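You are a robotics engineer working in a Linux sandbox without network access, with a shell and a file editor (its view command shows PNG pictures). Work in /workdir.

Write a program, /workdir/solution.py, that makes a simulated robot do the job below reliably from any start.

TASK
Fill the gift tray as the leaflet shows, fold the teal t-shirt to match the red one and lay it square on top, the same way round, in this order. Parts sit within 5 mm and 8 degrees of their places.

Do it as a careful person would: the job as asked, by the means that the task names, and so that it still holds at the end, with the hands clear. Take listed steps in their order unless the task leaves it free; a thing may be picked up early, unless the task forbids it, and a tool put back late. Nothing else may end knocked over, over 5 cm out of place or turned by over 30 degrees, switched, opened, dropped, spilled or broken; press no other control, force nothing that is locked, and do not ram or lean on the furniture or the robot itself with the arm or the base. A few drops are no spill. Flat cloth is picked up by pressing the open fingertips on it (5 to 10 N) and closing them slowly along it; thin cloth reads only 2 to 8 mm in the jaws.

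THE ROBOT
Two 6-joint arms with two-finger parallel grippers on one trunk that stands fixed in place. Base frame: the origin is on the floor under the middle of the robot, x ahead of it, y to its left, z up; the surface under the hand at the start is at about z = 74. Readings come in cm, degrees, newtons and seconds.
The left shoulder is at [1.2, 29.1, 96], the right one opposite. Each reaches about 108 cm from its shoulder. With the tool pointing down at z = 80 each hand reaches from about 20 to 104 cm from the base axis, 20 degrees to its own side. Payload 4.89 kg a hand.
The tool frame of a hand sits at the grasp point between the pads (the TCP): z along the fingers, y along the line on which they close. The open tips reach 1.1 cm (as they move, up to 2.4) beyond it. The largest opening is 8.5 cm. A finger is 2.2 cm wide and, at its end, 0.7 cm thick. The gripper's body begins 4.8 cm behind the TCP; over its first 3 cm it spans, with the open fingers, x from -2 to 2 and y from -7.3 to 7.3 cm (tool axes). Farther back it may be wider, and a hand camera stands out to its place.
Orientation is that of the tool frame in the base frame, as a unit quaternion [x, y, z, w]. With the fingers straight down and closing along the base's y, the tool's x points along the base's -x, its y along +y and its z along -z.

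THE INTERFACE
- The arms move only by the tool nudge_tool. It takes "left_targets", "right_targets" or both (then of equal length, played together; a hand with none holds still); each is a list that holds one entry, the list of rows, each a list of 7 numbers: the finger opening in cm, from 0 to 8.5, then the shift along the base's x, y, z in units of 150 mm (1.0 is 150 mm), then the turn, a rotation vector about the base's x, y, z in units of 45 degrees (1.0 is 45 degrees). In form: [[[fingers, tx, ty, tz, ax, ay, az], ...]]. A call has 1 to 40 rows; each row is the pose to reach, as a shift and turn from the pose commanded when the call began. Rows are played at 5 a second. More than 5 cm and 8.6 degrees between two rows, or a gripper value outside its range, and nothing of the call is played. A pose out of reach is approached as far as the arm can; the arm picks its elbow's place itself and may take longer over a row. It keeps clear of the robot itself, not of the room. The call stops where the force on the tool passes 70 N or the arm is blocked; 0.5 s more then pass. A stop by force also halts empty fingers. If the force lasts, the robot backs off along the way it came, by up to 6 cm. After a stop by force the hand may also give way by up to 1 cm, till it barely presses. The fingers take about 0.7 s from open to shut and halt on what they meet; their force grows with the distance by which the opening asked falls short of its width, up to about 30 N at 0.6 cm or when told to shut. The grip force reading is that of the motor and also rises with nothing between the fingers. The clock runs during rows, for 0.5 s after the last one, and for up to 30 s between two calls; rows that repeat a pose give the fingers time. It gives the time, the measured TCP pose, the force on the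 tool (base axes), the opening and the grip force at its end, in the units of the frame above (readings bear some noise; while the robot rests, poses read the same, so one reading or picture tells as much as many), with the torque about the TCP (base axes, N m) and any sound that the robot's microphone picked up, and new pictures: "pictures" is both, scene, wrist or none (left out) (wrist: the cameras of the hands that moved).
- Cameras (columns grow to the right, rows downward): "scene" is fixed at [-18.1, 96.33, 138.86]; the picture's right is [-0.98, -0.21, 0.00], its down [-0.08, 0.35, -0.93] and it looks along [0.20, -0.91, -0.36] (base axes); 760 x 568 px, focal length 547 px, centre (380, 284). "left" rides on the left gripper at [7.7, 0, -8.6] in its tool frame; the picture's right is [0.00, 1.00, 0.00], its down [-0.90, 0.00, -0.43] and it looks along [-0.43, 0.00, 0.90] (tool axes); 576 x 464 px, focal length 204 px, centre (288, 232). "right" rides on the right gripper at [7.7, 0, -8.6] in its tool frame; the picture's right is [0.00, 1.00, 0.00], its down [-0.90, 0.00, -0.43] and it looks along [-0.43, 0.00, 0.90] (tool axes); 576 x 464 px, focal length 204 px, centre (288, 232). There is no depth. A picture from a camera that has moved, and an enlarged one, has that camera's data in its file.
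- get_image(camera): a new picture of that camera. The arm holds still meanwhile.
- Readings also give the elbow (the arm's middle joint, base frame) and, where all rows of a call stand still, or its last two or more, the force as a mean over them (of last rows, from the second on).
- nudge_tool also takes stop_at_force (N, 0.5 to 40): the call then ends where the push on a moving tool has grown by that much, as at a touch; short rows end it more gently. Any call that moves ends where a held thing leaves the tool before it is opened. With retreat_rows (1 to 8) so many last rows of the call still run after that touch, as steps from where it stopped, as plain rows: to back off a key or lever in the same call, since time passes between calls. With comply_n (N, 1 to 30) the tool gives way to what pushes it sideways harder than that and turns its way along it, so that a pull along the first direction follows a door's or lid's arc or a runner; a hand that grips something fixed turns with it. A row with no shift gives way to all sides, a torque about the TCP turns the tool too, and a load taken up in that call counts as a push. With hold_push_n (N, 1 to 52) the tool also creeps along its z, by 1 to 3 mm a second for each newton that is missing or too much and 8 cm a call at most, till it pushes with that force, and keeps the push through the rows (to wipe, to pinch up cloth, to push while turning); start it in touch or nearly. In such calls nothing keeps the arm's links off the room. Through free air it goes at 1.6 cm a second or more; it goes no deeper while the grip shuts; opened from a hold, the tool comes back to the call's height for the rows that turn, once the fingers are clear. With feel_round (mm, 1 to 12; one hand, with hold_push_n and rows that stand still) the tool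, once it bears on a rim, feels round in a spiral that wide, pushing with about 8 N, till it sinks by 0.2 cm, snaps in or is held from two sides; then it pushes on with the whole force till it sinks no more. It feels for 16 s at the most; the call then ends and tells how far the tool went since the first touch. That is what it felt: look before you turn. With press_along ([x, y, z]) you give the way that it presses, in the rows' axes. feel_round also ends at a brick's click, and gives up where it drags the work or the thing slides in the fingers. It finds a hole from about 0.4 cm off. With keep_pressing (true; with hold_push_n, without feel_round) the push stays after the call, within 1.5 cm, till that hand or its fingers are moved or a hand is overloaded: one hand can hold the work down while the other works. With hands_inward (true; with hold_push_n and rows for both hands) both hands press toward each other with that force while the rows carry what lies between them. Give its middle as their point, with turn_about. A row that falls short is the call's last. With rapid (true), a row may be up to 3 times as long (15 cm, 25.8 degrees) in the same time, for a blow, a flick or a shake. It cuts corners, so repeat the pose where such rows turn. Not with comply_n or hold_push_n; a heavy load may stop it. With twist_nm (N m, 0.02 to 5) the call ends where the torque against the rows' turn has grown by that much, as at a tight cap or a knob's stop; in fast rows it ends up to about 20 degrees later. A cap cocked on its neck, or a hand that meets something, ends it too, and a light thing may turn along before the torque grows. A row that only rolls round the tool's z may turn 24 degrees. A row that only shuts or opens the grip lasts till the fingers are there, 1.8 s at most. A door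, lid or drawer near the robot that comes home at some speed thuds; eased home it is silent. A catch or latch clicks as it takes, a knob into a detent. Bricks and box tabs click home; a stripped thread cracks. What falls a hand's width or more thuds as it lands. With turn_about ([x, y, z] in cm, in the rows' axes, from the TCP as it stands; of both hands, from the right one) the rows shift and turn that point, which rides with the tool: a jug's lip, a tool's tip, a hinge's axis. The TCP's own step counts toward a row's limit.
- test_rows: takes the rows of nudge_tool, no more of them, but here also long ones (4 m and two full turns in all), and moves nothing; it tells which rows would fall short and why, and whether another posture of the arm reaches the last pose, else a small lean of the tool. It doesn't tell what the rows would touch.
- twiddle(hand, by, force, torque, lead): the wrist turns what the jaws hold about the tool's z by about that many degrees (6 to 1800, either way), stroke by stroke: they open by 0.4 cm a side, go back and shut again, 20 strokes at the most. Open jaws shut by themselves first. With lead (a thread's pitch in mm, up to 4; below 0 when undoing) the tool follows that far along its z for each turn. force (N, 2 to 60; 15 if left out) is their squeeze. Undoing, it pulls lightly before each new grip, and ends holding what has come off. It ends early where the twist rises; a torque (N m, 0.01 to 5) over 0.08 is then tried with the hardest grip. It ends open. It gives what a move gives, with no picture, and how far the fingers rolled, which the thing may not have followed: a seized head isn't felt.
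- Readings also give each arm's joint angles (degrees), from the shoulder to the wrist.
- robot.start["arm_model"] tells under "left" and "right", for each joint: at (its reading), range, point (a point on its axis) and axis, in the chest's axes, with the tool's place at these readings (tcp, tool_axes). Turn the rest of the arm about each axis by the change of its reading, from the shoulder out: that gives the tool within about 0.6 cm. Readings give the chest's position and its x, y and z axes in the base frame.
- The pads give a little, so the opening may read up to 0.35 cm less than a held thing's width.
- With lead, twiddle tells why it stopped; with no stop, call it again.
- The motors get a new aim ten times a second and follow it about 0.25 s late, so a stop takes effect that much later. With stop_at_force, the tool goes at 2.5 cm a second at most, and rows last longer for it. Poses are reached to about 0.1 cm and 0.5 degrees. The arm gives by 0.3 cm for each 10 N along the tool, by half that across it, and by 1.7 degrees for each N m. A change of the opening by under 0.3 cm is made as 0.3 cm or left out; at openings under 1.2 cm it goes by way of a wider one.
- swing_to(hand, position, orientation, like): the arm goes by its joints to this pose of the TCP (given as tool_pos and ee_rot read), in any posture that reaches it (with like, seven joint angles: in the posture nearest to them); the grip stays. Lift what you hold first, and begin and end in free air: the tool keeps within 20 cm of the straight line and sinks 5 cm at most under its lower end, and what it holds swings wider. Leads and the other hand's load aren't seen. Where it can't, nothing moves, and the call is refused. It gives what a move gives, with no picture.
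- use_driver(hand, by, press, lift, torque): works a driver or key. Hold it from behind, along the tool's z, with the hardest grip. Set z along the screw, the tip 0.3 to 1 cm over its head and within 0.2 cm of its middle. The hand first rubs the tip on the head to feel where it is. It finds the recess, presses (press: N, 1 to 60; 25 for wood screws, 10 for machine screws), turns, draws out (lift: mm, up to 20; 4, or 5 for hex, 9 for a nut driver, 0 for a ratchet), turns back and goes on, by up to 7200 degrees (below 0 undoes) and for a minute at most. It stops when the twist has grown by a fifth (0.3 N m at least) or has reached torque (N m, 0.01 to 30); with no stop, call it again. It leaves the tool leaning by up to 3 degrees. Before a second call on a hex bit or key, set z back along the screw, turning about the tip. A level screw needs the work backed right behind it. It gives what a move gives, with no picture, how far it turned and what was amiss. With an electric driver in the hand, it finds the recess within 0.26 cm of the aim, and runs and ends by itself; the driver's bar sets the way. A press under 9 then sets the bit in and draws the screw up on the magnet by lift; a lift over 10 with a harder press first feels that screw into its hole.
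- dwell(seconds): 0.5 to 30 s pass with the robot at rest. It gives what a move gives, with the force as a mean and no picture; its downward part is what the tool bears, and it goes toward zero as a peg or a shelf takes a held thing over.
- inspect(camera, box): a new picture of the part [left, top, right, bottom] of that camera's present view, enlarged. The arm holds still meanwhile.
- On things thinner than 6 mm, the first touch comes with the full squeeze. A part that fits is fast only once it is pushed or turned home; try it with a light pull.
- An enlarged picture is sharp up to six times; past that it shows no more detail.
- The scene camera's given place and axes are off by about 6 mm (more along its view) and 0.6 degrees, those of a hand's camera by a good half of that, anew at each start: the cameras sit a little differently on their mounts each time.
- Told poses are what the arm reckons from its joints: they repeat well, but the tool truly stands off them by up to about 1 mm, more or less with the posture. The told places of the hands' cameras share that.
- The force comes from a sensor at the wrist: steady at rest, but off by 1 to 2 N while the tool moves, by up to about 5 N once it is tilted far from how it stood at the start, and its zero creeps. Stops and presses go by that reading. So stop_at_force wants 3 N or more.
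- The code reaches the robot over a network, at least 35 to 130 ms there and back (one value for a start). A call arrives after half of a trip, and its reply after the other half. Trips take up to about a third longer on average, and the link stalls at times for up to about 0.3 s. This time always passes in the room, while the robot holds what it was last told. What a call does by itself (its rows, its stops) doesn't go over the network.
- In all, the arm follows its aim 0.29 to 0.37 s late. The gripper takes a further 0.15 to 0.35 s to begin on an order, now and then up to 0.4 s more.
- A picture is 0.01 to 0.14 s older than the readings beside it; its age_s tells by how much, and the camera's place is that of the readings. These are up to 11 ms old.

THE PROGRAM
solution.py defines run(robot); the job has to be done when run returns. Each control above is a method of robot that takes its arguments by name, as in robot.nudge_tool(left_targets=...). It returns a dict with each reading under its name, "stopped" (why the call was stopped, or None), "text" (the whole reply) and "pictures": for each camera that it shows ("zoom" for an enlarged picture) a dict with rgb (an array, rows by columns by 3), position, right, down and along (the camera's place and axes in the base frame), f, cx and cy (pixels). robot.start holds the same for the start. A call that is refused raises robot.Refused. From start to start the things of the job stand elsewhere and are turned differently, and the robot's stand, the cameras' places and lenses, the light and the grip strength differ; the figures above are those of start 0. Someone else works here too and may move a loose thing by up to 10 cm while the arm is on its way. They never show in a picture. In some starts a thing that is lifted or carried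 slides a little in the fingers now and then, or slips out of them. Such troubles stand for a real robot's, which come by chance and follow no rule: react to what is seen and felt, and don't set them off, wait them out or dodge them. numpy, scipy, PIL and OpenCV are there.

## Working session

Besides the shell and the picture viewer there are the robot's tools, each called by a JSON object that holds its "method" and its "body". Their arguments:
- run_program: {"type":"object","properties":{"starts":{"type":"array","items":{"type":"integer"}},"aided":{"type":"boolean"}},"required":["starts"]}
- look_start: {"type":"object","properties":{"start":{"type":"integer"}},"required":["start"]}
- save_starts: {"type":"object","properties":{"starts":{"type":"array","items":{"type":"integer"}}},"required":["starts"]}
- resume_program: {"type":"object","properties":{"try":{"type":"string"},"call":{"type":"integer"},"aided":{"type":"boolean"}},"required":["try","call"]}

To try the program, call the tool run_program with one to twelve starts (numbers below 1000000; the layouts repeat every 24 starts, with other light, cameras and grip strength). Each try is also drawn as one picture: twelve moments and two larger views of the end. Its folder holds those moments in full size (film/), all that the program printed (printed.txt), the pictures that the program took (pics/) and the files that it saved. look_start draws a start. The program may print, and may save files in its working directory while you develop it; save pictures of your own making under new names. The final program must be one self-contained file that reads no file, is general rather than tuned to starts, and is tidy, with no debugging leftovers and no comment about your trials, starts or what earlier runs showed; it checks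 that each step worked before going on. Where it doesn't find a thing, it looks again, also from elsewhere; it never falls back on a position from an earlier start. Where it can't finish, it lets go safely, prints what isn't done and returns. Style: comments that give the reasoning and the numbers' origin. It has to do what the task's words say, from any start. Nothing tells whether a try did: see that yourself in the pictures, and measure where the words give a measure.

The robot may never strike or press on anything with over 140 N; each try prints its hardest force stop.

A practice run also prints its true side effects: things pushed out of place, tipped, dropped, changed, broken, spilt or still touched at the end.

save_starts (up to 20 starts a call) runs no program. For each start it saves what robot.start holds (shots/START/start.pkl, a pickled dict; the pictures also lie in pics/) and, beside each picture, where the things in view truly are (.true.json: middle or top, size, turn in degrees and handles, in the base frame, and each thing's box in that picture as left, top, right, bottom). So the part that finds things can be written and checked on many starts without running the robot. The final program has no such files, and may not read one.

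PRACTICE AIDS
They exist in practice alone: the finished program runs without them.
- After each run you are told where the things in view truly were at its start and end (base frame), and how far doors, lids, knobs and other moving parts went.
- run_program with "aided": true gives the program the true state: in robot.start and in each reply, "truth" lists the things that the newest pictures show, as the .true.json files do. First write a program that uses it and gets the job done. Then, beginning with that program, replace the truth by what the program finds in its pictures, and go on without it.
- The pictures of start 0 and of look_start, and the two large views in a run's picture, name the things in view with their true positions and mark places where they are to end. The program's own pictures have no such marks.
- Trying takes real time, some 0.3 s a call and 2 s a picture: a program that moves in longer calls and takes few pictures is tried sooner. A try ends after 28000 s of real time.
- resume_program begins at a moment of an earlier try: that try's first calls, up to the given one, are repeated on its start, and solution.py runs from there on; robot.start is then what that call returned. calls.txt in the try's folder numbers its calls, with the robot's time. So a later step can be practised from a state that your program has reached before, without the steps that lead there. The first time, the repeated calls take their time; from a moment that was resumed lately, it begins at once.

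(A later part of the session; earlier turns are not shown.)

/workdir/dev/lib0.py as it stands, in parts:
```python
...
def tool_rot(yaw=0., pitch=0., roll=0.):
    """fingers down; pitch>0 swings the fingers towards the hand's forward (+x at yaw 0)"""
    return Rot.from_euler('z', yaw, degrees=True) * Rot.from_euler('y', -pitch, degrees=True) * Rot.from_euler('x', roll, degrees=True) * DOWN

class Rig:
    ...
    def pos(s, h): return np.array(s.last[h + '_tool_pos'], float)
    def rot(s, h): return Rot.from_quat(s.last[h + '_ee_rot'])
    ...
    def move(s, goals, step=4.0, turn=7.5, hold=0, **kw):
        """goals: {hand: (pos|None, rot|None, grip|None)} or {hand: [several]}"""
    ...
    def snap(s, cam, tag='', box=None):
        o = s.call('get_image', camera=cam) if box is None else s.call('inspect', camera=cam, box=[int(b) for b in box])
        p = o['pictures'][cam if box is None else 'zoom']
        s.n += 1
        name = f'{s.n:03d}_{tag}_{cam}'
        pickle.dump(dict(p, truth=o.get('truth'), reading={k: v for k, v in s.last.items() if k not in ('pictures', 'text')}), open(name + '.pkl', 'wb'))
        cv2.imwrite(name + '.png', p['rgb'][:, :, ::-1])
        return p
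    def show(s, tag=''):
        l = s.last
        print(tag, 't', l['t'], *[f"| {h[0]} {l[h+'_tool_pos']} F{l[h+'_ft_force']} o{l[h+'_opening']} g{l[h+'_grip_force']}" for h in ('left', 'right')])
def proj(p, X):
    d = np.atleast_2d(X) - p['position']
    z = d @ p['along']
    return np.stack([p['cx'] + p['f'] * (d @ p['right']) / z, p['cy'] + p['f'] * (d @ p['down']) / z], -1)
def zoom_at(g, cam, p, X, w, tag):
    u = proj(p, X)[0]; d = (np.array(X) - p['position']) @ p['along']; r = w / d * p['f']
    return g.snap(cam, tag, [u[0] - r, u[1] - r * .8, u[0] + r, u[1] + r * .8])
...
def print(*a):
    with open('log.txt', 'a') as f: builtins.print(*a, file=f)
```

View /workdir/tmp/m.png

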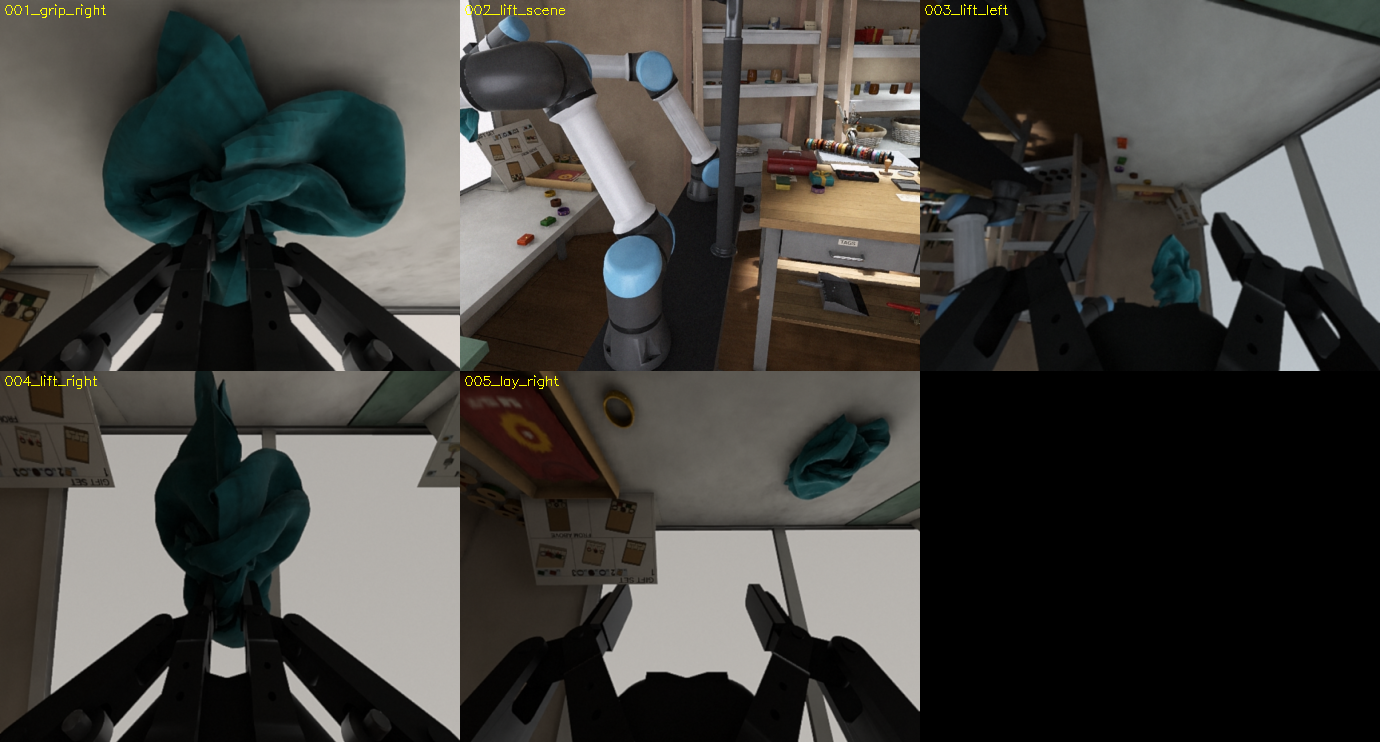

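```bash
cd /workdir; ls -l --time-style=full-iso runs/005_start*/001* runs/005_start*/film.png runs/005_start*/calls.txt; lscpu | egrep 'Model name|Flags|MHz' | cut -c1-1200
```

```text
-rw-r--r-- 1 agent agent 807645 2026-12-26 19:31:22.888638920 +0000 runs/005_start3/001_leaf_right.pkl
-rw-r--r-- 1 agent agent 355507 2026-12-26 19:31:22.895664069 +0000 runs/005_start3/001_leaf_right.png
-rw-r--r-- 1 agent agent    133 1970-01-01 00:00:00.000000000 +0000 runs/005_start3/calls.txt
-rw-r--r-- 1 agent agent 851918 1970-01-01 00:00:00.000000000 +0000 runs/005_start3/film.png
-rw-r--r-- 1 agent agent 807145 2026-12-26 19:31:27.922546191 +0000 runs/005_start4/001_leaf_right.pkl
-rw-r--r-- 1 agent agent 354294 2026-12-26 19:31:27.931664282 +0000 runs/005_start4/001_leaf_right.png
-rw-r--r-- 1 agent agent    133 1970-01-01 00:00:00.000000000 +0000 runs/005_start4/calls.txt
-rw-r--r-- 1 agent agent 834026 1970-01-01 00:00:00.000000000 +0000 runs/005_start4/film.png
-rw-r--r-- 1 agent agent 807645 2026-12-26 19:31:26.496989911 +0000 runs/005_start6/001_leaf_right.pkl
-rw-r--r-- 1 agent agent 392174 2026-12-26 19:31:26.503664221 +0000 runs/005_start6/001_leaf_right.png
-rw-r--r-- 1 agent agent    133 1970-01-01 00:00:00.000000000 +0000 runs/005_start6/calls.txt
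-rw-r--r-- 1 agent agent 829622 1970-01-01 00:00:00.000000000 +0000 runs/005_start6/film.pngbash: lscpu: command not found
```

```bash
cd /workdir; cat >> dev/lib0.py <<'E'
def ortho(p, z, x0, x1, y0, y1, res):
    """top view; rows go from far x to near x, columns from +y to -y"""
    xs = np.arange(x1, x0, -res); ys = np.arange(y1, y0, -res)
    X = np.stack(np.broadcast_arrays(xs[:, None], ys[None], z), -1).reshape(-1, 3)
    uv = (proj(p, X) - .5).reshape(len(xs), len(ys), 2).astype(np.float32)
    return cv2.remap(p['rgb'], uv[..., 0], uv[..., 1], cv2.INTER_LINEAR)
E
cat > dev/e5.py <<'E'
def run(robot):
    g = Rig(robot)
    g.move({'right': ([76, -55, 100], tool_rot(0, 0), None), 'left': ([70, 35, 105], None, None)}, hold=1)
    p = g.snap('right', 'over')
    t = [t for t in g.last['truth'] if t['name'] == 'card gift tray'][0]; c = np.array(t['centre'])
    for k, (dx, dy, z, pitch) in enumerate([(-12, 0, 90, 0), (-8, 8, 90, 0), (-8, -8, 90, 0), (-17, 0, 90, 0)]):
        g.move({'right': ([c[0] + dx, c[1] + dy, z], tool_rot(0, pitch), None)}, hold=2)
        p = g.snap('right', 'tray'); zoom_at(g, 'right', p, [c[0] - 12.5, c[1], 77], 15, 'trayz')
    for dx, dy in [(-13, 4.4), (-9, 0), (-9, 4.3), (5, 0)]:
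        g.move({'right': ([c[0] + dx - (2.5 if dx == -13 else 0), c[1] + dy, 83], tool_rot(0, 0), 0)}, hold=2)
        g.move({'right': ([c[0] + dx - (2.5 if dx == -13 else 0), c[1] + dy, 73], tool_rot(0, 0), 0)}, step=.4, stop_at_force=3); g.show(f'touch {dx} {dy}')
        g.move({'right': (g.pos('right') + [0, 0, 6], None, 0)})
    for op in (0, 2, 4, 6, 8.5):
        g.move({'right': ([66, -85, 83], tool_rot(0, 0), op)}, hold=2)
        g.move({'right': ([66, -85, 78], tool_rot(0, 0), op)})
        g.move({'right': ([66, -85, 73], tool_rot(0, 0), op)}, step=.3, stop_at_force=3); g.show(f'table {op}')
        g.move({'right': (g.pos('right') + [0, 0, 3], None, op)})
E
cat dev/lib0.py dev/e5.py > solution.py
```

```text
(no output)
```

{"method": "run_program", "body": {"starts": [0], "aided": true}}

```text
start 0: the program ran to its end; ended at 62 s after 46 calls; force stops 0; side effects: none; picture: runs/008_start0/film.png
truly, at the start (base frame, cm): gift bracelet middle [82.8, -37.7, 74.9], turned 4.0 degrees; coiled leather strap middle [73.6, -28.7, 75.1], turned -12.0 degrees; gift bracelet middle [65.6, -22.0, 74.9], turned 4.0 degrees; coin purse middle [66.9, -12.6, 74.9], turned 79.0 degrees; coin purse middle [66.8, 1.8, 74.9], turned -89.0 degrees; teal t-shirt middle [90.9, -16.9, 77.0], its own corners (two of the hem, then the upper outer ends) [[87.3, -17.2, 74.1], [85.7, -11.6, 74.2], [85.6, -15.7, 76.3], [94.0, -15.4, 74.1]], the middle of its top edge [91.3, -9.7, 74.3], 21% lying open; card gift tray middle [83.5, -58.0, 76.2], turned -90.0 degrees
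truly, at the end (base frame, cm): gift bracelet middle [82.8, -37.7, 74.9], turned 4.0 degrees; coiled leather strap middle [73.6, -28.7, 75.1], turned -12.0 degrees; gift bracelet middle [65.6, -22.0, 74.9], turned 4.0 degrees; coin purse middle [66.9, -12.6, 74.9], turned 79.0 degrees; coin purse middle [66.8, 1.8, 74.9], turned -89.0 degrees; teal t-shirt middle [90.9, -16.9, 77.0], its own corners (two of the hem, then the upper outer ends) [[87.3, -17.2, 74.1], [85.7, -11.6, 74.2], [85.6, -15.7, 76.3], [94.0, -15.4, 74.1]], the middle of its top edge [91.3, -9.7, 74.3], 21% lying open; ribbon reel middle [89.0, -84.0, 75.2], turned -90.0 degrees; ribbon reel middle [92.0, -90.6, 75.2], turned -90.0 degrees; card gift tray middle [83.5, -58.0, 76.2], turned -90.0 degrees; ribbon reel middle [96.2, -84.0, 75.2], turned -90.0 degrees; ribbon reel middle [99.2, -90.6, 75.2], turned -90.0 degrees; folded red t-shirt middle [89.0, -57.9, 75.4], turned -90.0 degrees; ribbon reel middle [103.4, -84.0, 75.2], turned -90.0 degrees; ribbon reel middle [106.4, -90.6, 75.2], turned -90.0 degrees; ribbon reel middle [110.6, -84.0, 75.2], turned -90.0 degrees
```

```bash
cd /workdir; grep -v stopped runs/008_start0/log.txt | sed 's/| l.*| r//'; cat > tmp/x.py <<'E'
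import sys; sys.path.insert(0,'dev')
from lib0 import *; import glob
from builtins import print
r=[]
for f in sorted(glob.glob('runs/008_start0/*trayz*.pkl')):
    p=pickle.load(open(f,'rb')); o=ortho(p,77.0,83.5-21,83.5-4,-58-14,-58+14,.04)
    o=(np.clip(o/np.percentile(o,95),0,1)*250).astype(np.uint8)
    for k in range(0,700,25): cv2.line(o,(k,0),(k,8 if (k-350)%125 else 20),(0,0,255))
    for k in range(0,425,25): cv2.line(o,(0,k),(8 if (k-25)%125 else 20,k),(0,0,255))
    r.append(o[:425,:700,::-1])
cv2.imwrite('tmp/m.png',np.vstack([np.hstack(r[:2]),np.hstack(r[2:])]))
E
python3 tmp/x.py
```

```text
touch -13 4.4 t 15.1  [68.0, -53.61, 80.63] F[-0.3, 0.0, 0.1] o0.0 g24.6
touch -9 0 t 20.1  [74.48, -58.0, 80.64] F[-0.7, 0.0, 1.4] o0.0 g20.5
touch -9 4.3 t 24.9  [74.51, -53.7, 80.64] F[-0.3, -0.4, 1.3] o0.0 g20.1
touch 5 0 t 31.1  [88.53, -58.01, 78.89] F[-0.1, 0.0, -0.1] o0.0 g24.7
table 0 t 38.3  [65.94, -84.99, 76.45] F[-0.1, -0.1, 0.9] o0.0 g24.2
table 2 t 43.6  [66.01, -85.02, 76.5] F[0.0, -0.1, 0.9] o1.99 g0.0
table 4 t 49.1  [65.98, -85.01, 76.31] F[-0.2, -0.4, 0.9] o4.02 g0.2
table 6 t 54.8  [66.01, -85.04, 75.93] F[0.6, -0.1, 1.2] o6.01 g0.1
table 8.5 t 61.4  [66.02, -84.99, 75.16] F[0.1, 0.1, 0.8] o8.5 g0.1
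```

View /workdir/tmp/m.png

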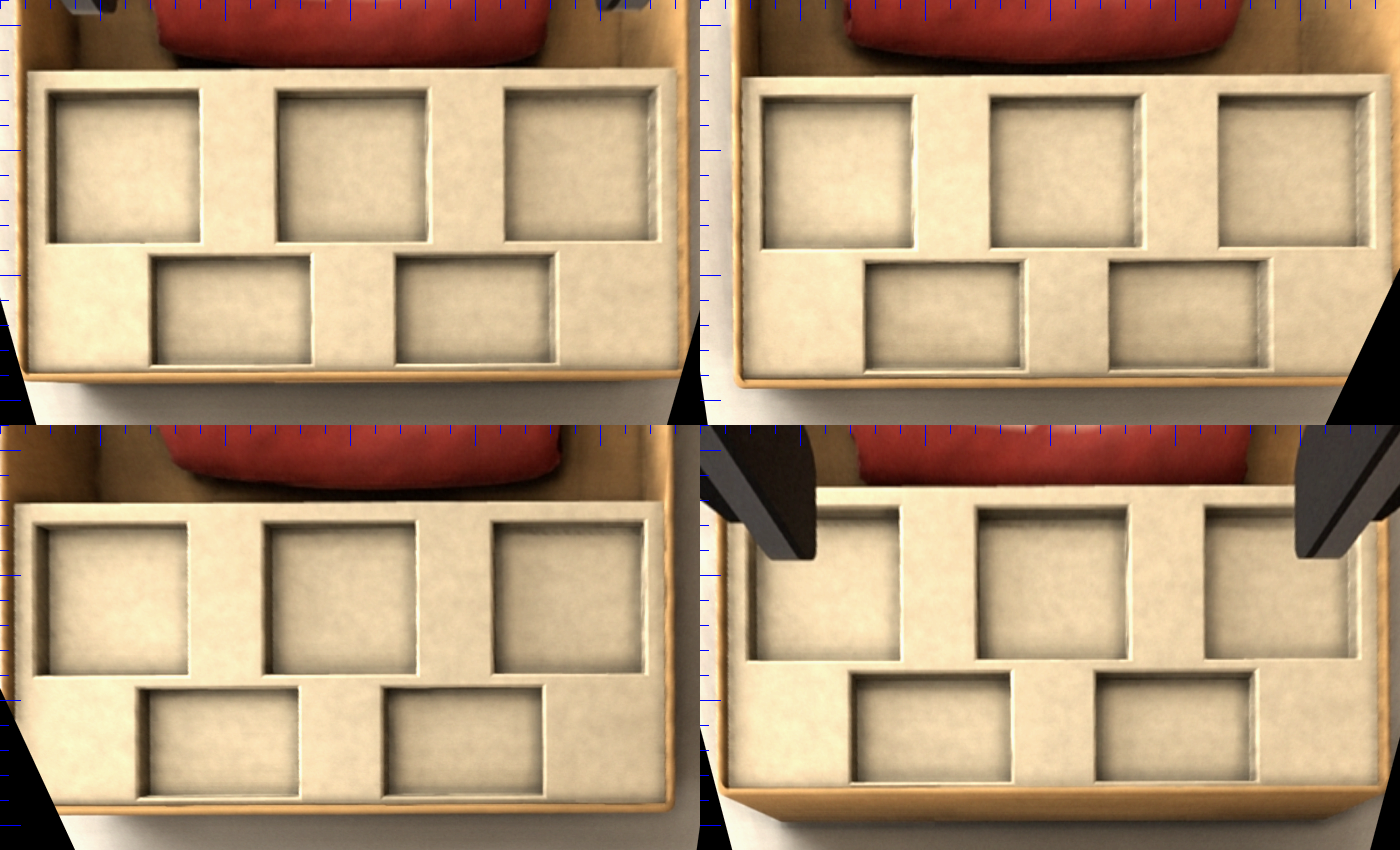

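```bash
cd /workdir; cat > dev/e6.py <<'E'
TIP = lambda o: np.interp(o, [0, 2, 4, 6, 8.5], [2.45, 2.48, 2.31, 1.93, 1.16])
def wrap(a): return (a + 180) % 360 - 180
def hmove(g, h, p, yaw, op, **kw):
    y0 = np.degrees(np.arctan2(*(g.rot(h).apply([-1, 0, 0])[[1, 0]])))
    y0 = getattr(g, 'yaw', y0)
    p0 = g.pos(h)
    o = g.move({h: [((p0 + p) / 2, tool_rot((y0 + yaw) / 2), op), (p, tool_rot(yaw), op)]}, turn=8.4, **kw); g.yaw = yaw
    return o
def run(robot):
    g = Rig(robot); t0 = time.time()
    g.move({'right': ([70, -48, 108], tool_rot(0, 0), None), 'left': ([70, 35, 105], None, None)}, hold=1)
    p = g.snap('right', 'over')
    tr = [t for t in g.last['truth'] if t['name'] == 'card gift tray']
    g.move({'right': ([88, -56, 102], tool_rot(0, 40), None)}, hold=1)
    p = g.snap('right', 'leaf')
    L = [t for t in g.last['truth'] if t['name'] == 'leaflet']
    zoom_at(g, 'right', p, np.array(L[0]['centre']), 22, 'leafz')
    tr += [t for t in g.last['truth'] if t['name'] == 'card gift tray']
    c = np.array(tr[0]['centre'])
    for yaw, z, dx in [(0, 100, 0), (0, 88, 0), (90, 90, 0), (-90, 90, -3)]:
        a = np.radians(yaw)
        hmove(g, 'right', np.array([c[0] - 13.5 + dx + 7.7 * np.cos(a), c[1] + 7.7 * np.sin(a), z]), yaw, 8.5, hold=1)
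        zoom_at(g, 'right', g.snap('right', 'tray'), [c[0] - 13.5, c[1], 78.2], 15 if yaw == 0 else 18, 'trayz')
    hmove(g, 'right', np.array([72, -18, 106]), 0, 8.5, hold=1)
    g.snap('right', 'parts')
    parts = [t for t in g.last['truth'] if t['name'] in ('gift bracelet', 'coiled leather strap', 'coin purse')]
    print(parts)
    if len(parts) < 5: return
    for t, (dx, dy), w in zip(parts, [(-11.1, 8.65), (-11.1, 0), (-11.1, -8.65), (-16.55, 4.63), (-16.55, -4.63)], [5.3, 5.0, 5.3, 3.8, 3.8]):
        q = np.array(t['centre']); top = t['foot_top_z'][1]
        if np.hypot(q[0] - 6, q[1] + 42) > 88: continue
        turn = wrap(-90 - t['yaw']) if 'brace' not in t['name'] else 0
        hmove(g, 'right', np.array([min(q[0] + 7.7, 6 + np.sqrt(88**2 - (q[1] + 42)**2)), q[1], 87]), 0, 8.5, hold=1)
        p = g.snap('right', 'look'); zoom_at(g, 'right', p, [q[0], q[1], top], 5, 'lookz')
        tt = min([u for u in g.last['truth'] if u['name'] == t['name']], key=lambda u: np.linalg.norm(np.array(u['centre']) - q)); print('moved', np.array(tt['centre']) - q); q = np.array(tt['centre'])
        if 'purse' in t['name']: yaw = min([wrap(t['yaw']), wrap(t['yaw'] + 180)], key=lambda y: max(abs(y), abs(y + turn)))
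        else:
            others = np.array([u['centre'][:2] for u in g.last['truth'] if u is not tt and u['name'] in ('gift bracelet', 'coiled leather strap', 'coin purse')] + [[0, 0]] + [[x, c[1] + 10] for x in range(66, 100, 2)])
            def clear(y):
                d = np.array([-np.sin(np.radians(y)), np.cos(np.radians(y))]) * 4
                return min(np.linalg.norm(others - q[:2] - s * d, axis=1).min() for s in (1, -1))
            yaw = max(np.arange(-90, 90, 10) - turn / 2, key=lambda y: min(clear(y), 6) - .001 * abs(y + turn / 2))
            if max(abs(yaw), abs(yaw + turn)) > 140: yaw = -turn / 2
        op = w + 1.6; zg = 74.8 + TIP(w)
        hmove(g, 'right', np.array([q[0], q[1], 85]), yaw, op)
        g.move({'right': ([q[0], q[1], zg + 3.5], None, op)}, hold=1); g.snap('right', 'pre')
        g.move({'right': ([q[0], q[1], zg], None, op)}, step=2, hold=1); g.show('down')
        g.move({'right': (None, None, w - .8)}); g.show('shut')
        g.move({'right': ([q[0], q[1], zg + 8], None, w - .8)})
        hmove(g, 'right', np.array([c[0] + dx, c[1] + dy, zg + 8]), yaw + turn, w - .8)
        g.move({'right': ([c[0] + dx, c[1] + dy, zg + 4.9], None, w - .8)}, hold=1); g.show('above'); g.snap('right', 'held')
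        g.move({'right': ([c[0] + dx, c[1] + dy, zg + 3], None, w - .8)}, step=.25, stop_at_force=3); g.show(f'set zg {zg:.2f}')
        g.move({'right': (None, None, w + 1)})
        g.move({'right': ([c[0] + dx, c[1] + dy, 88], None, w + 1)})
    hmove(g, 'right', np.array([c[0] - 13.5 + 7.7, c[1], 92]), 0, 8.5, hold=1)
    zoom_at(g, 'right', g.snap('right', 'done'), [c[0] - 13.5, c[1], 78.2], 15, 'donez')
    print(g.last['truth']); print('real', time.time() - t0)
E
cat dev/lib0.py dev/e6.py > solution.py
```

```text
(no output)
```

{"method": "run_program", "body": {"starts": [1,2,5,7,9,11,13,16], "aided": true}}

```text
start 1: the program crashed; ended at 9 s after 11 calls; force stops 0; side effects: none; picture: runs/009_start1/film.png
truly, at the start (base frame, cm): gift bracelet middle [90.6, -32.5, 74.9], turned 25.0 degrees; coiled leather strap middle [81.7, -31.5, 75.1], turned 172.0 degrees; gift bracelet middle [72.8, -23.9, 74.9], turned -114.0 degrees; coin purse middle [73.2, -34.5, 74.9], turned -83.0 degrees; coin purse middle [78.4, -7.9, 74.9], turned 19.0 degrees; teal t-shirt middle [99.2, -12.5, 77.0], its own corners (two of the hem, then the upper outer ends) [[95.6, -11.9, 74.1], [95.6, -6.1, 74.2], [94.3, -10.0, 76.3], [102.6, -12.0, 74.1]], the middle of its top edge [101.5, -5.7, 74.3], 21% lying open
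truly, at the end (base frame, cm): gift bracelet middle [90.6, -32.5, 74.9], turned 25.0 degrees; coiled leather strap middle [81.7, -31.5, 75.1], turned 172.0 degrees; gift bracelet middle [72.8, -23.9, 74.9], turned -114.0 degrees; coin purse middle [73.2, -34.5, 74.9], turned -83.0 degrees; coin purse middle [78.4, -7.9, 74.9], turned 19.0 degrees; teal t-shirt middle [99.2, -12.5, 77.0], its own corners (two of the hem, then the upper outer ends) [[95.6, -11.9, 74.1], [95.6, -6.1, 74.2], [94.3, -10.0, 76.3], [102.6, -12.0, 74.1]], the middle of its top edge [101.5, -5.7, 74.3], 21% lying open; card gift tray middle [88.5, -53.0, 76.2], turned -90.0 degrees; folded red t-shirt middle [94.0, -52.9, 75.4], turned -90.0 degrees; ribbon reel middle [94.0, -79.0, 75.2], turned -90.0 degrees; ribbon reel middle [101.2, -79.0, 75.2], turned -90.0 degrees; leaflet middle [119.9, -52.0, 87.3], turned -90.0 degrees; ribbon reel middle [97.0, -85.6, 75.2], turned -90.0 degrees; ribbon reel middle [108.4, -79.0, 75.2], turned -90.0 degrees; ribbon reel middle [104.2, -85.6, 75.2], turned -90.0 degrees; ribbon reel middle [115.6, -79.0, 75.2], turned -90.0 degrees
Traceback (most recent call last):
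  File "solution.py", line 105, in run
    zoom_at(g, 'right', g.snap('right', 'tray'), [c[0] - 13.5, c[1], 78.2], 15 if yaw == 0 else 18, 'trayz')
    ~~~~~~~^^^^^^^^^^^^^^^^^^^^^^^^^^^^^^^^^^^^^^^^^^^^^^^^^^^^^^^^^^^^^^^^^^^^^^^^^^^^^^^^^^^^^^^^^^^^^^^^^
  File "solution.py", line 73, in zoom_at
    return g.snap(cam, tag, [u[0] - r, u[1] - r * .8, u[0] + r, u[1] + r * .8])
           ~~~~~~^^^^^^^^^^^^^^^^^^^^^^^^^^^^^^^^^^^^^^^^^^^^^^^^^^^^^^^^^^^^^^
  File "solution.py", line 57, in snap
    o = s.call('get_image', camera=cam) if box is None else s.call('inspect', camera=cam, box=[int(b) for b in box])
                                                            ~~~~~~^^^^^^^^^^^^^^^^^^^^^^^^^^^^^^^^^^^^^^^^^^^^^^^^^^
  File "solution.py", line 19, in call
    o = getattr(s.r, name)(**kw)
Refused: -11 is not a number from 0 to 464

start 2: the program crashed; ended at 9 s after 11 calls; force stops 0; side effects: none; picture: runs/009_start2/film.png
truly, at the start (base frame, cm): gift bracelet middle [74.1, -38.7, 74.9], turned -117.0 degrees; coiled leather strap middle [83.9, -35.2, 75.1], turned -152.0 degrees; gift bracelet middle [75.9, -18.5, 74.9], turned -95.0 degrees; coin purse middle [69.1, -9.2, 74.9], turned 160.0 degrees; coin purse middle [78.3, -10.3, 74.9], turned 98.0 degrees; teal t-shirt middle [96.0, -22.2, 77.0], its own corners (two of the hem, then the upper outer ends) [[92.4, -21.9, 74.1], [92.0, -16.0, 74.2], [91.0, -20.1, 76.3], [99.4, -21.4, 74.1]], the middle of its top edge [97.9, -15.3, 74.3], 21% lying open; card gift tray middle [88.5, -58.0, 76.2], turned -90.0 degrees; folded red t-shirt middle [94.0, -57.9, 75.4], turned -90.0 degrees
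truly, at the end (base frame, cm): gift bracelet middle [74.1, -38.7, 74.9], turned -117.0 degrees; coiled leather strap middle [83.9, -35.2, 75.1], turned -152.0 degrees; gift bracelet middle [75.9, -18.5, 74.9], turned -95.0 degrees; coin purse middle [69.1, -9.2, 74.9], turned 160.0 degrees; coin purse middle [78.3, -10.3, 74.9], turned 98.0 degrees; teal t-shirt middle [96.0, -22.2, 77.0], its own corners (two of the hem, then the upper outer ends) [[92.4, -21.9, 74.1], [92.0, -16.0, 74.2], [91.0, -20.1, 76.3], [99.4, -21.4, 74.1]], the middle of its top edge [97.9, -15.3, 74.3], 21% lying open; card gift tray middle [88.5, -58.0, 76.2], turned -90.0 degrees; folded red t-shirt middle [94.0, -57.9, 75.4], turned -90.0 degrees; ribbon reel middle [94.0, -84.0, 75.2], turned -90.0 degrees; ribbon reel middle [101.2, -84.0, 75.2], turned -90.0 degrees; leaflet middle [119.9, -57.0, 87.3], turned -90.0 degrees; ribbon reel middle [97.0, -90.6, 75.2], turned -90.0 degrees; ribbon reel middle [108.4, -84.0, 75.2], turned -90.0 degrees; ribbon reel middle [104.2, -90.6, 75.2], turned -90.0 degrees; ribbon reel middle [115.6, -84.0, 75.2], turned -90.0 degrees
Traceback (most recent call last):
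  File "solution.py", line 105, in run
    zoom_at(g, 'right', g.snap('right', 'tray'), [c[0] - 13.5, c[1], 78.2], 15 if yaw == 0 else 18, 'trayz')
    ~~~~~~~^^^^^^^^^^^^^^^^^^^^^^^^^^^^^^^^^^^^^^^^^^^^^^^^^^^^^^^^^^^^^^^^^^^^^^^^^^^^^^^^^^^^^^^^^^^^^^^^^
  File "solution.py", line 73, in zoom_at
    return g.snap(cam, tag, [u[0] - r, u[1] - r * .8, u[0] + r, u[1] + r * .8])
           ~~~~~~^^^^^^^^^^^^^^^^^^^^^^^^^^^^^^^^^^^^^^^^^^^^^^^^^^^^^^^^^^^^^^
  File "solution.py", line 57, in snap
    o = s.call('get_image', camera=cam) if box is None else s.call('inspect', camera=cam, box=[int(b) for b in box])
                                                            ~~~~~~^^^^^^^^^^^^^^^^^^^^^^^^^^^^^^^^^^^^^^^^^^^^^^^^^^
  File "solution.py", line 19, in call
    o = getattr(s.r, name)(**kw)
Refused: -11 is not a number from 0 to 464

start 5: the program crashed; ended at 10 s after 11 calls; force stops 0; side effects: none; picture: runs/009_start5/film.png
truly, at the start (base frame, cm): gift bracelet middle [77.7, -19.6, 74.9], turned -133.0 degrees; coiled leather strap middle [74.3, -30.7, 75.1], turned -94.0 degrees; gift bracelet middle [69.3, -11.1, 74.9], turned -177.0 degrees; coin purse middle [82.0, -8.3, 74.9], turned 85.0 degrees; coin purse middle [83.7, 6.0, 74.9], turned -141.0 degrees; teal t-shirt middle [100.8, -17.3, 77.0], its own corners (two of the hem, then the upper outer ends) [[97.3, -16.3, 74.1], [98.0, -10.4, 74.2], [96.3, -14.2, 76.3], [104.2, -17.1, 74.1]], the middle of its top edge [103.9, -10.8, 74.3], 21% lying open; card gift tray middle [88.5, -53.0, 76.2], turned -90.0 degrees
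truly, at the end (base frame, cm): gift bracelet middle [77.7, -19.6, 74.9], turned -133.0 degrees; coiled leather strap middle [74.3, -30.7, 75.1], turned -94.0 degrees; gift bracelet middle [69.3, -11.1, 74.9], turned -177.0 degrees; coin purse middle [82.0, -8.3, 74.9], turned 85.0 degrees; coin purse middle [83.7, 6.0, 74.9], turned -141.0 degrees; teal t-shirt middle [100.8, -17.3, 77.0], its own corners (two of the hem, then the upper outer ends) [[97.3, -16.3, 74.1], [98.0, -10.4, 74.2], [96.3, -14.2, 76.3], [104.2, -17.1, 74.1]], the middle of its top edge [103.9, -10.8, 74.3], 21% lying open; card gift tray middle [88.5, -53.0, 76.2], turned -90.0 degrees; folded red t-shirt middle [94.0, -52.9, 75.4], turned -90.0 degrees; ribbon reel middle [94.0, -79.0, 75.2], turned -90.0 degrees; ribbon reel middle [101.2, -79.0, 75.2], turned -90.0 degrees; leaflet middle [119.9, -52.0, 87.3], turned -90.0 degrees; ribbon reel middle [97.0, -85.6, 75.2], turned -90.0 degrees; ribbon reel middle [108.4, -79.0, 75.2], turned -90.0 degrees; ribbon reel middle [104.2, -85.6, 75.2], turned -90.0 degrees; ribbon reel middle [115.6, -79.0, 75.2], turned -90.0 degrees
Traceback (most recent call last):
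  File "solution.py", line 105, in run
    zoom_at(g, 'right', g.snap('right', 'tray'), [c[0] - 13.5, c[1], 78.2], 15 if yaw == 0 else 18, 'trayz')
    ~~~~~~~^^^^^^^^^^^^^^^^^^^^^^^^^^^^^^^^^^^^^^^^^^^^^^^^^^^^^^^^^^^^^^^^^^^^^^^^^^^^^^^^^^^^^^^^^^^^^^^^^
  File "solution.py", line 73, in zoom_at
    return g.snap(cam, tag, [u[0] - r, u[1] - r * .8, u[0] + r, u[1] + r * .8])
           ~~~~~~^^^^^^^^^^^^^^^^^^^^^^^^^^^^^^^^^^^^^^^^^^^^^^^^^^^^^^^^^^^^^^
  File "solution.py", line 57, in snap
    o = s.call('get_image', camera=cam) if box is None else s.call('inspect', camera=cam, box=[int(b) for b in box])
                                                            ~~~~~~^^^^^^^^^^^^^^^^^^^^^^^^^^^^^^^^^^^^^^^^^^^^^^^^^^
  File "solution.py", line 19, in call
    o = getattr(s.r, name)(**kw)
Refused: -12 is not a number from 0 to 464

start 7: the program crashed; ended at 10 s after 11 calls; force stops 0; side effects: none; picture: runs/009_start7/film.png
truly, at the start (base frame, cm): gift bracelet middle [92.1, -37.5, 74.9], turned 128.0 degrees; coiled leather strap middle [80.5, -38.9, 75.1], turned -102.0 degrees; gift bracelet middle [77.7, -1.4, 74.9], turned 54.0 degrees; coin purse middle [69.5, -20.4, 74.9], turned -95.0 degrees; coin purse middle [78.0, -28.0, 74.9], turned -67.0 degrees; teal t-shirt middle [97.8, -23.4, 77.0], its own corners (two of the hem, then the upper outer ends) [[94.3, -22.5, 74.1], [94.7, -16.6, 74.2], [93.2, -20.5, 76.3], [101.2, -23.1, 74.1]], the middle of its top edge [100.7, -16.8, 74.3], 21% lying open; card gift tray middle [88.5, -58.0, 76.2], turned -90.0 degrees
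truly, at the end (base frame, cm): gift bracelet middle [92.1, -37.5, 74.9], turned 128.0 degrees; coiled leather strap middle [80.5, -38.9, 75.1], turned -102.0 degrees; gift bracelet middle [77.7, -1.4, 74.9], turned 54.0 degrees; coin purse middle [69.5, -20.4, 74.9], turned -95.0 degrees; coin purse middle [78.0, -28.0, 74.9], turned -67.0 degrees; teal t-shirt middle [97.8, -23.4, 77.0], its own corners (two of the hem, then the upper outer ends) [[94.3, -22.5, 74.1], [94.7, -16.6, 74.2], [93.2, -20.5, 76.3], [101.2, -23.1, 74.1]], the middle of its top edge [100.7, -16.8, 74.3], 21% lying open; card gift tray middle [88.5, -58.0, 76.2], turned -90.0 degrees; folded red t-shirt middle [93.9, -57.9, 75.4], turned -90.0 degrees; ribbon reel middle [94.0, -84.0, 75.2], turned -90.0 degrees; ribbon reel middle [101.2, -84.0, 75.2], turned -90.0 degrees; leaflet middle [119.3, -57.7, 87.3], turned -91.0 degrees; ribbon reel middle [97.0, -90.6, 75.2], turned -90.0 degrees; ribbon reel middle [108.4, -84.0, 75.2], turned -90.0 degrees; ribbon reel middle [104.2, -90.6, 75.2], turned -90.0 degrees; ribbon reel middle [115.6, -84.0, 75.2], turned -90.0 degrees
Traceback (most recent call last):
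  File "solution.py", line 105, in run
    zoom_at(g, 'right', g.snap('right', 'tray'), [c[0] - 13.5, c[1], 78.2], 15 if yaw == 0 else 18, 'trayz')
    ~~~~~~~^^^^^^^^^^^^^^^^^^^^^^^^^^^^^^^^^^^^^^^^^^^^^^^^^^^^^^^^^^^^^^^^^^^^^^^^^^^^^^^^^^^^^^^^^^^^^^^^^
  File "solution.py", line 73, in zoom_at
    return g.snap(cam, tag, [u[0] - r, u[1] - r * .8, u[0] + r, u[1] + r * .8])
           ~~~~~~^^^^^^^^^^^^^^^^^^^^^^^^^^^^^^^^^^^^^^^^^^^^^^^^^^^^^^^^^^^^^^
  File "solution.py", line 57, in snap
    o = s.call('get_image', camera=cam) if box is None else s.call('inspect', camera=cam, box=[int(b) for b in box])
                                                            ~~~~~~^^^^^^^^^^^^^^^^^^^^^^^^^^^^^^^^^^^^^^^^^^^^^^^^^^
  File "solution.py", line 19, in call
    o = getattr(s.r, name)(**kw)
Refused: -13 is not a number from 0 to 464

start 9: the program crashed; ended at 9 s after 11 calls; force stops 0; side effects: none; picture: runs/009_start9/film.png
truly, at the start (base frame, cm): gift bracelet middle [70.7, -19.4, 74.9], turned -133.0 degrees; coiled leather strap middle [65.7, -33.0, 75.1], turned -120.0 degrees; gift bracelet middle [75.2, -3.7, 74.9], turned -166.0 degrees; coin purse middle [74.2, -38.8, 74.9], turned -38.0 degrees; coin purse middle [90.3, -38.9, 74.9], turned -128.0 degrees; teal t-shirt middle [90.4, -22.4, 77.0], its own corners (two of the hem, then the upper outer ends) [[86.8, -21.4, 74.1], [87.5, -15.6, 74.2], [85.8, -19.4, 76.3], [93.8, -22.2, 74.1]], the middle of its top edge [93.4, -15.8, 74.3], 21% lying open; card gift tray middle [83.5, -58.0, 76.2], turned -90.0 degrees; folded red t-shirt middle [89.0, -57.9, 75.4], turned -90.0 degrees
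truly, at the end (base frame, cm): gift bracelet middle [70.7, -19.4, 74.9], turned -133.0 degrees; coiled leather strap middle [65.7, -33.0, 75.1], turned -120.0 degrees; gift bracelet middle [75.2, -3.7, 74.9], turned -166.0 degrees; coin purse middle [74.2, -38.8, 74.9], turned -38.0 degrees; coin purse middle [90.3, -38.9, 74.9], turned -128.0 degrees; teal t-shirt middle [90.4, -22.4, 77.0], its own corners (two of the hem, then the upper outer ends) [[86.8, -21.4, 74.1], [87.5, -15.6, 74.2], [85.8, -19.4, 76.3], [93.8, -22.2, 74.1]], the middle of its top edge [93.4, -15.8, 74.3], 21% lying open; card gift tray middle [83.5, -58.0, 76.2], turned -90.0 degrees; folded red t-shirt middle [89.0, -57.9, 75.4], turned -90.0 degrees; ribbon reel middle [89.0, -84.0, 75.2], turned -90.0 degrees; ribbon reel middle [96.2, -84.0, 75.2], turned -90.0 degrees; leaflet middle [114.9, -57.0, 87.3], turned -90.0 degrees; ribbon reel middle [92.0, -90.6, 75.2], turned -90.0 degrees; ribbon reel middle [103.4, -84.0, 75.2], turned -90.0 degrees; ribbon reel middle [99.2, -90.6, 75.2], turned -90.0 degrees; ribbon reel middle [110.6, -84.0, 75.2], turned -90.0 degrees
Traceback (most recent call last):
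  File "solution.py", line 105, in run
    zoom_at(g, 'right', g.snap('right', 'tray'), [c[0] - 13.5, c[1], 78.2], 15 if yaw == 0 else 18, 'trayz')
    ~~~~~~~^^^^^^^^^^^^^^^^^^^^^^^^^^^^^^^^^^^^^^^^^^^^^^^^^^^^^^^^^^^^^^^^^^^^^^^^^^^^^^^^^^^^^^^^^^^^^^^^^
  File "solution.py", line 73, in zoom_at
    return g.snap(cam, tag, [u[0] - r, u[1] - r * .8, u[0] + r, u[1] + r * .8])
           ~~~~~~^^^^^^^^^^^^^^^^^^^^^^^^^^^^^^^^^^^^^^^^^^^^^^^^^^^^^^^^^^^^^^
  File "solution.py", line 57, in snap
    o = s.call('get_image', camera=cam) if box is None else s.call('inspect', camera=cam, box=[int(b) for b in box])
                                                            ~~~~~~^^^^^^^^^^^^^^^^^^^^^^^^^^^^^^^^^^^^^^^^^^^^^^^^^^
  File "solution.py", line 19, in call
    o = getattr(s.r, name)(**kw)
Refused: -11 is not a number from 0 to 464

start 11: the program crashed; ended at 10 s after 11 calls; force stops 0; side effects: none; picture: runs/009_start11/film.png
truly, at the start (base frame, cm): gift bracelet middle [69.6, -39.3, 74.9], turned -120.0 degrees; coiled leather strap middle [84.1, -38.3, 75.1], turned 81.0 degrees; gift bracelet middle [69.7, -21.1, 74.9], turned 31.0 degrees; coin purse middle [72.2, -30.8, 74.9], turned -33.0 degrees; coin purse middle [72.4, -12.5, 74.9], turned -104.0 degrees; teal t-shirt middle [93.8, -19.5, 77.0], its own corners (two of the hem, then the upper outer ends) [[90.1, -19.2, 74.1], [89.6, -13.3, 74.2], [88.7, -17.4, 76.3], [97.1, -18.7, 74.1]], the middle of its top edge [95.5, -12.5, 74.3], 21% lying open
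truly, at the end (base frame, cm): gift bracelet middle [69.6, -39.3, 74.9], turned -120.0 degrees; coiled leather strap middle [84.1, -38.3, 75.1], turned 81.0 degrees; gift bracelet middle [69.7, -21.1, 74.9], turned 31.0 degrees; coin purse middle [72.2, -30.8, 74.9], turned -33.0 degrees; coin purse middle [72.4, -12.5, 74.9], turned -104.0 degrees; teal t-shirt middle [93.8, -19.5, 77.0], its own corners (two of the hem, then the upper outer ends) [[90.1, -19.2, 74.1], [89.6, -13.3, 74.2], [88.7, -17.4, 76.3], [97.1, -18.7, 74.1]], the middle of its top edge [95.5, -12.5, 74.3], 21% lying open; card gift tray middle [83.5, -58.0, 76.2], turned -90.0 degrees; folded red t-shirt middle [89.0, -57.9, 75.4], turned -90.0 degrees; ribbon reel middle [89.0, -84.0, 75.2], turned -90.0 degrees; ribbon reel middle [96.2, -84.0, 75.2], turned -90.0 degrees; leaflet middle [114.9, -57.0, 87.3], turned -90.0 degrees; ribbon reel middle [92.0, -90.6, 75.2], turned -90.0 degrees; ribbon reel middle [103.4, -84.0, 75.2], turned -90.0 degrees; ribbon reel middle [99.2, -90.6, 75.2], turned -90.0 degrees; ribbon reel middle [110.6, -84.0, 75.2], turned -90.0 degrees
Traceback (most recent call last):
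  File "solution.py", line 105, in run
    zoom_at(g, 'right', g.snap('right', 'tray'), [c[0] - 13.5, c[1], 78.2], 15 if yaw == 0 else 18, 'trayz')
    ~~~~~~~^^^^^^^^^^^^^^^^^^^^^^^^^^^^^^^^^^^^^^^^^^^^^^^^^^^^^^^^^^^^^^^^^^^^^^^^^^^^^^^^^^^^^^^^^^^^^^^^^
  File "solution.py", line 73, in zoom_at
    return g.snap(cam, tag, [u[0] - r, u[1] - r * .8, u[0] + r, u[1] + r * .8])
           ~~~~~~^^^^^^^^^^^^^^^^^^^^^^^^^^^^^^^^^^^^^^^^^^^^^^^^^^^^^^^^^^^^^^
  File "solution.py", line 57, in snap
    o = s.call('get_image', camera=cam) if box is None else s.call('inspect', camera=cam, box=[int(b) for b in box])
                                                            ~~~~~~^^^^^^^^^^^^^^^^^^^^^^^^^^^^^^^^^^^^^^^^^^^^^^^^^^
  File "solution.py", line 19, in call
    o = getattr(s.r, name)(**kw)
Refused: -13 is not a number from 0 to 464

start 13: the program crashed; ended at 10 s after 11 calls; force stops 0; side effects: none; picture: runs/009_start13/film.png
truly, at the start (base frame, cm): gift bracelet middle [68.4, -38.4, 74.9], turned -146.0 degrees; coiled leather strap middle [81.8, -40.4, 75.1], turned 147.0 degrees; gift bracelet middle [66.6, -29.4, 74.9], turned -6.0 degrees; coin purse middle [74.5, -30.0, 74.9], turned 97.0 degrees; coin purse middle [66.3, -15.4, 74.9], turned -39.0 degrees; teal t-shirt middle [93.2, -23.6, 77.0], its own corners (two of the hem, then the upper outer ends) [[89.9, -22.0, 74.1], [91.6, -16.4, 74.2], [89.3, -19.8, 76.3], [96.6, -24.0, 74.1]], the middle of its top edge [97.4, -17.7, 74.3], 21% lying open; card gift tray middle [83.5, -58.0, 76.2], turned -90.0 degrees; folded red t-shirt middle [88.9, -57.9, 75.4], turned -90.0 degrees
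truly, at the end (base frame, cm): gift bracelet middle [68.4, -38.4, 74.9], turned -146.0 degrees; coiled leather strap middle [81.8, -40.4, 75.1], turned 147.0 degrees; gift bracelet middle [66.6, -29.4, 74.9], turned -6.0 degrees; coin purse middle [74.5, -30.0, 74.9], turned 97.0 degrees; coin purse middle [66.3, -15.4, 74.9], turned -39.0 degrees; teal t-shirt middle [93.2, -23.6, 77.0], its own corners (two of the hem, then the upper outer ends) [[89.9, -22.0, 74.1], [91.6, -16.4, 74.2], [89.3, -19.8, 76.3], [96.6, -24.0, 74.1]], the middle of its top edge [97.4, -17.7, 74.3], 21% lying open; card gift tray middle [83.5, -58.0, 76.2], turned -90.0 degrees; folded red t-shirt middle [88.9, -57.9, 75.4], turned -90.0 degrees; ribbon reel middle [89.0, -84.0, 75.2], turned -90.0 degrees; ribbon reel middle [96.2, -84.0, 75.2], turned -90.0 degrees; leaflet middle [114.8, -57.0, 87.3], turned -90.0 degrees; ribbon reel middle [92.0, -90.6, 75.2], turned -90.0 degrees; ribbon reel middle [103.4, -84.0, 75.2], turned -90.0 degrees; ribbon reel middle [99.2, -90.6, 75.2], turned -90.0 degrees; ribbon reel middle [110.6, -84.0, 75.2], turned -90.0 degrees
Traceback (most recent call last):
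  File "solution.py", line 105, in run
    zoom_at(g, 'right', g.snap('right', 'tray'), [c[0] - 13.5, c[1], 78.2], 15 if yaw == 0 else 18, 'trayz')
    ~~~~~~~^^^^^^^^^^^^^^^^^^^^^^^^^^^^^^^^^^^^^^^^^^^^^^^^^^^^^^^^^^^^^^^^^^^^^^^^^^^^^^^^^^^^^^^^^^^^^^^^^
  File "solution.py", line 73, in zoom_at
    return g.snap(cam, tag, [u[0] - r, u[1] - r * .8, u[0] + r, u[1] + r * .8])
           ~~~~~~^^^^^^^^^^^^^^^^^^^^^^^^^^^^^^^^^^^^^^^^^^^^^^^^^^^^^^^^^^^^^^
  File "solution.py", line 57, in snap
    o = s.call('get_image', camera=cam) if box is None else s.call('inspect', camera=cam, box=[int(b) for b in box])
                                                            ~~~~~~^^^^^^^^^^^^^^^^^^^^^^^^^^^^^^^^^^^^^^^^^^^^^^^^^^
  File "solution.py", line 19, in call
    o = getattr(s.r, name)(**kw)
Refused: -15 is not a number from 0 to 464

start 16: the program crashed; ended at 10 s after 11 calls; force stops 0; side effects: none; picture: runs/009_start16/film.png
truly, at the start (base frame, cm): gift bracelet middle [65.6, -36.0, 74.9], turned 95.0 degrees; coiled leather strap middle [86.1, -38.3, 75.1], turned -67.0 degrees; gift bracelet middle [78.0, -1.5, 74.9], turned -169.0 degrees; coin purse middle [74.7, -39.7, 74.9], turned 171.0 degrees; coin purse middle [72.2, -26.5, 74.9], turned 29.0 degrees; teal t-shirt middle [92.5, -19.9, 77.0], its own corners (two of the hem, then the upper outer ends) [[89.4, -17.9, 74.1], [91.7, -12.5, 74.2], [89.0, -15.7, 76.3], [95.9, -20.7, 74.1]], the middle of its top edge [97.3, -14.5, 74.3], 21% lying open; card gift tray middle [83.5, -58.0, 76.2], turned -90.0 degrees
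truly, at the end (base frame, cm): gift bracelet middle [65.6, -36.0, 74.9], turned 95.0 degrees; coiled leather strap middle [86.1, -38.3, 75.1], turned -67.0 degrees; gift bracelet middle [78.0, -1.5, 74.9], turned -169.0 degrees; coin purse middle [74.7, -39.7, 74.9], turned 171.0 degrees; coin purse middle [72.2, -26.5, 74.9], turned 29.0 degrees; teal t-shirt middle [92.5, -19.9, 77.0], its own corners (two of the hem, then the upper outer ends) [[89.4, -17.9, 74.1], [91.7, -12.5, 74.2], [89.0, -15.7, 76.3], [95.9, -20.7, 74.1]], the middle of its top edge [97.3, -14.5, 74.3], 21% lying open; card gift tray middle [83.5, -58.0, 76.2], turned -90.0 degrees; folded red t-shirt middle [88.9, -57.9, 75.4], turned -90.0 degrees; ribbon reel middle [89.0, -84.0, 75.2], turned -90.0 degrees; ribbon reel middle [96.2, -84.0, 75.2], turned -90.0 degrees; leaflet middle [114.8, -57.0, 87.3], turned -90.0 degrees; ribbon reel middle [92.0, -90.6, 75.2], turned -90.0 degrees; ribbon reel middle [103.4, -84.0, 75.2], turned -90.0 degrees; ribbon reel middle [99.2, -90.6, 75.2], turned -90.0 degrees; ribbon reel middle [110.6, -84.0, 75.2], turned -90.0 degrees
Traceback (most recent call last):
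  File "solution.py", line 105, in run
    zoom_at(g, 'right', g.snap('right', 'tray'), [c[0] - 13.5, c[1], 78.2], 15 if yaw == 0 else 18, 'trayz')
    ~~~~~~~^^^^^^^^^^^^^^^^^^^^^^^^^^^^^^^^^^^^^^^^^^^^^^^^^^^^^^^^^^^^^^^^^^^^^^^^^^^^^^^^^^^^^^^^^^^^^^^^^
  File "solution.py", line 73, in zoom_at
    return g.snap(cam, tag, [u[0] - r, u[1] - r * .8, u[0] + r, u[1] + r * .8])
           ~~~~~~^^^^^^^^^^^^^^^^^^^^^^^^^^^^^^^^^^^^^^^^^^^^^^^^^^^^^^^^^^^^^^
  File "solution.py", line 57, in snap
    o = s.call('get_image', camera=cam) if box is None else s.call('inspect', camera=cam, box=[int(b) for b in box])
                                                            ~~~~~~^^^^^^^^^^^^^^^^^^^^^^^^^^^^^^^^^^^^^^^^^^^^^^^^^^
  File "solution.py", line 19, in call
    o = getattr(s.r, name)(**kw)
Refused: -13 is not a number from 0 to 464
```

```bash
cd /workdir; python3 - <<'E'
s=open('dev/lib0.py').read()
s=s.replace("box=[int(b) for b in box])","box=[int(b) for b in np.clip(box, 0, [576, 464, 576, 464])])")
open('dev/lib0.py','w').write(s)
E
cat > dev/tail.py <<'E'
_run = run
def run(robot):
    import traceback
    try: _run(robot)
    except Exception: print(traceback.format_exc())
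E
cat dev/lib0.py dev/e6.py dev/tail.py > solution.py
```

```text
(no output)
```

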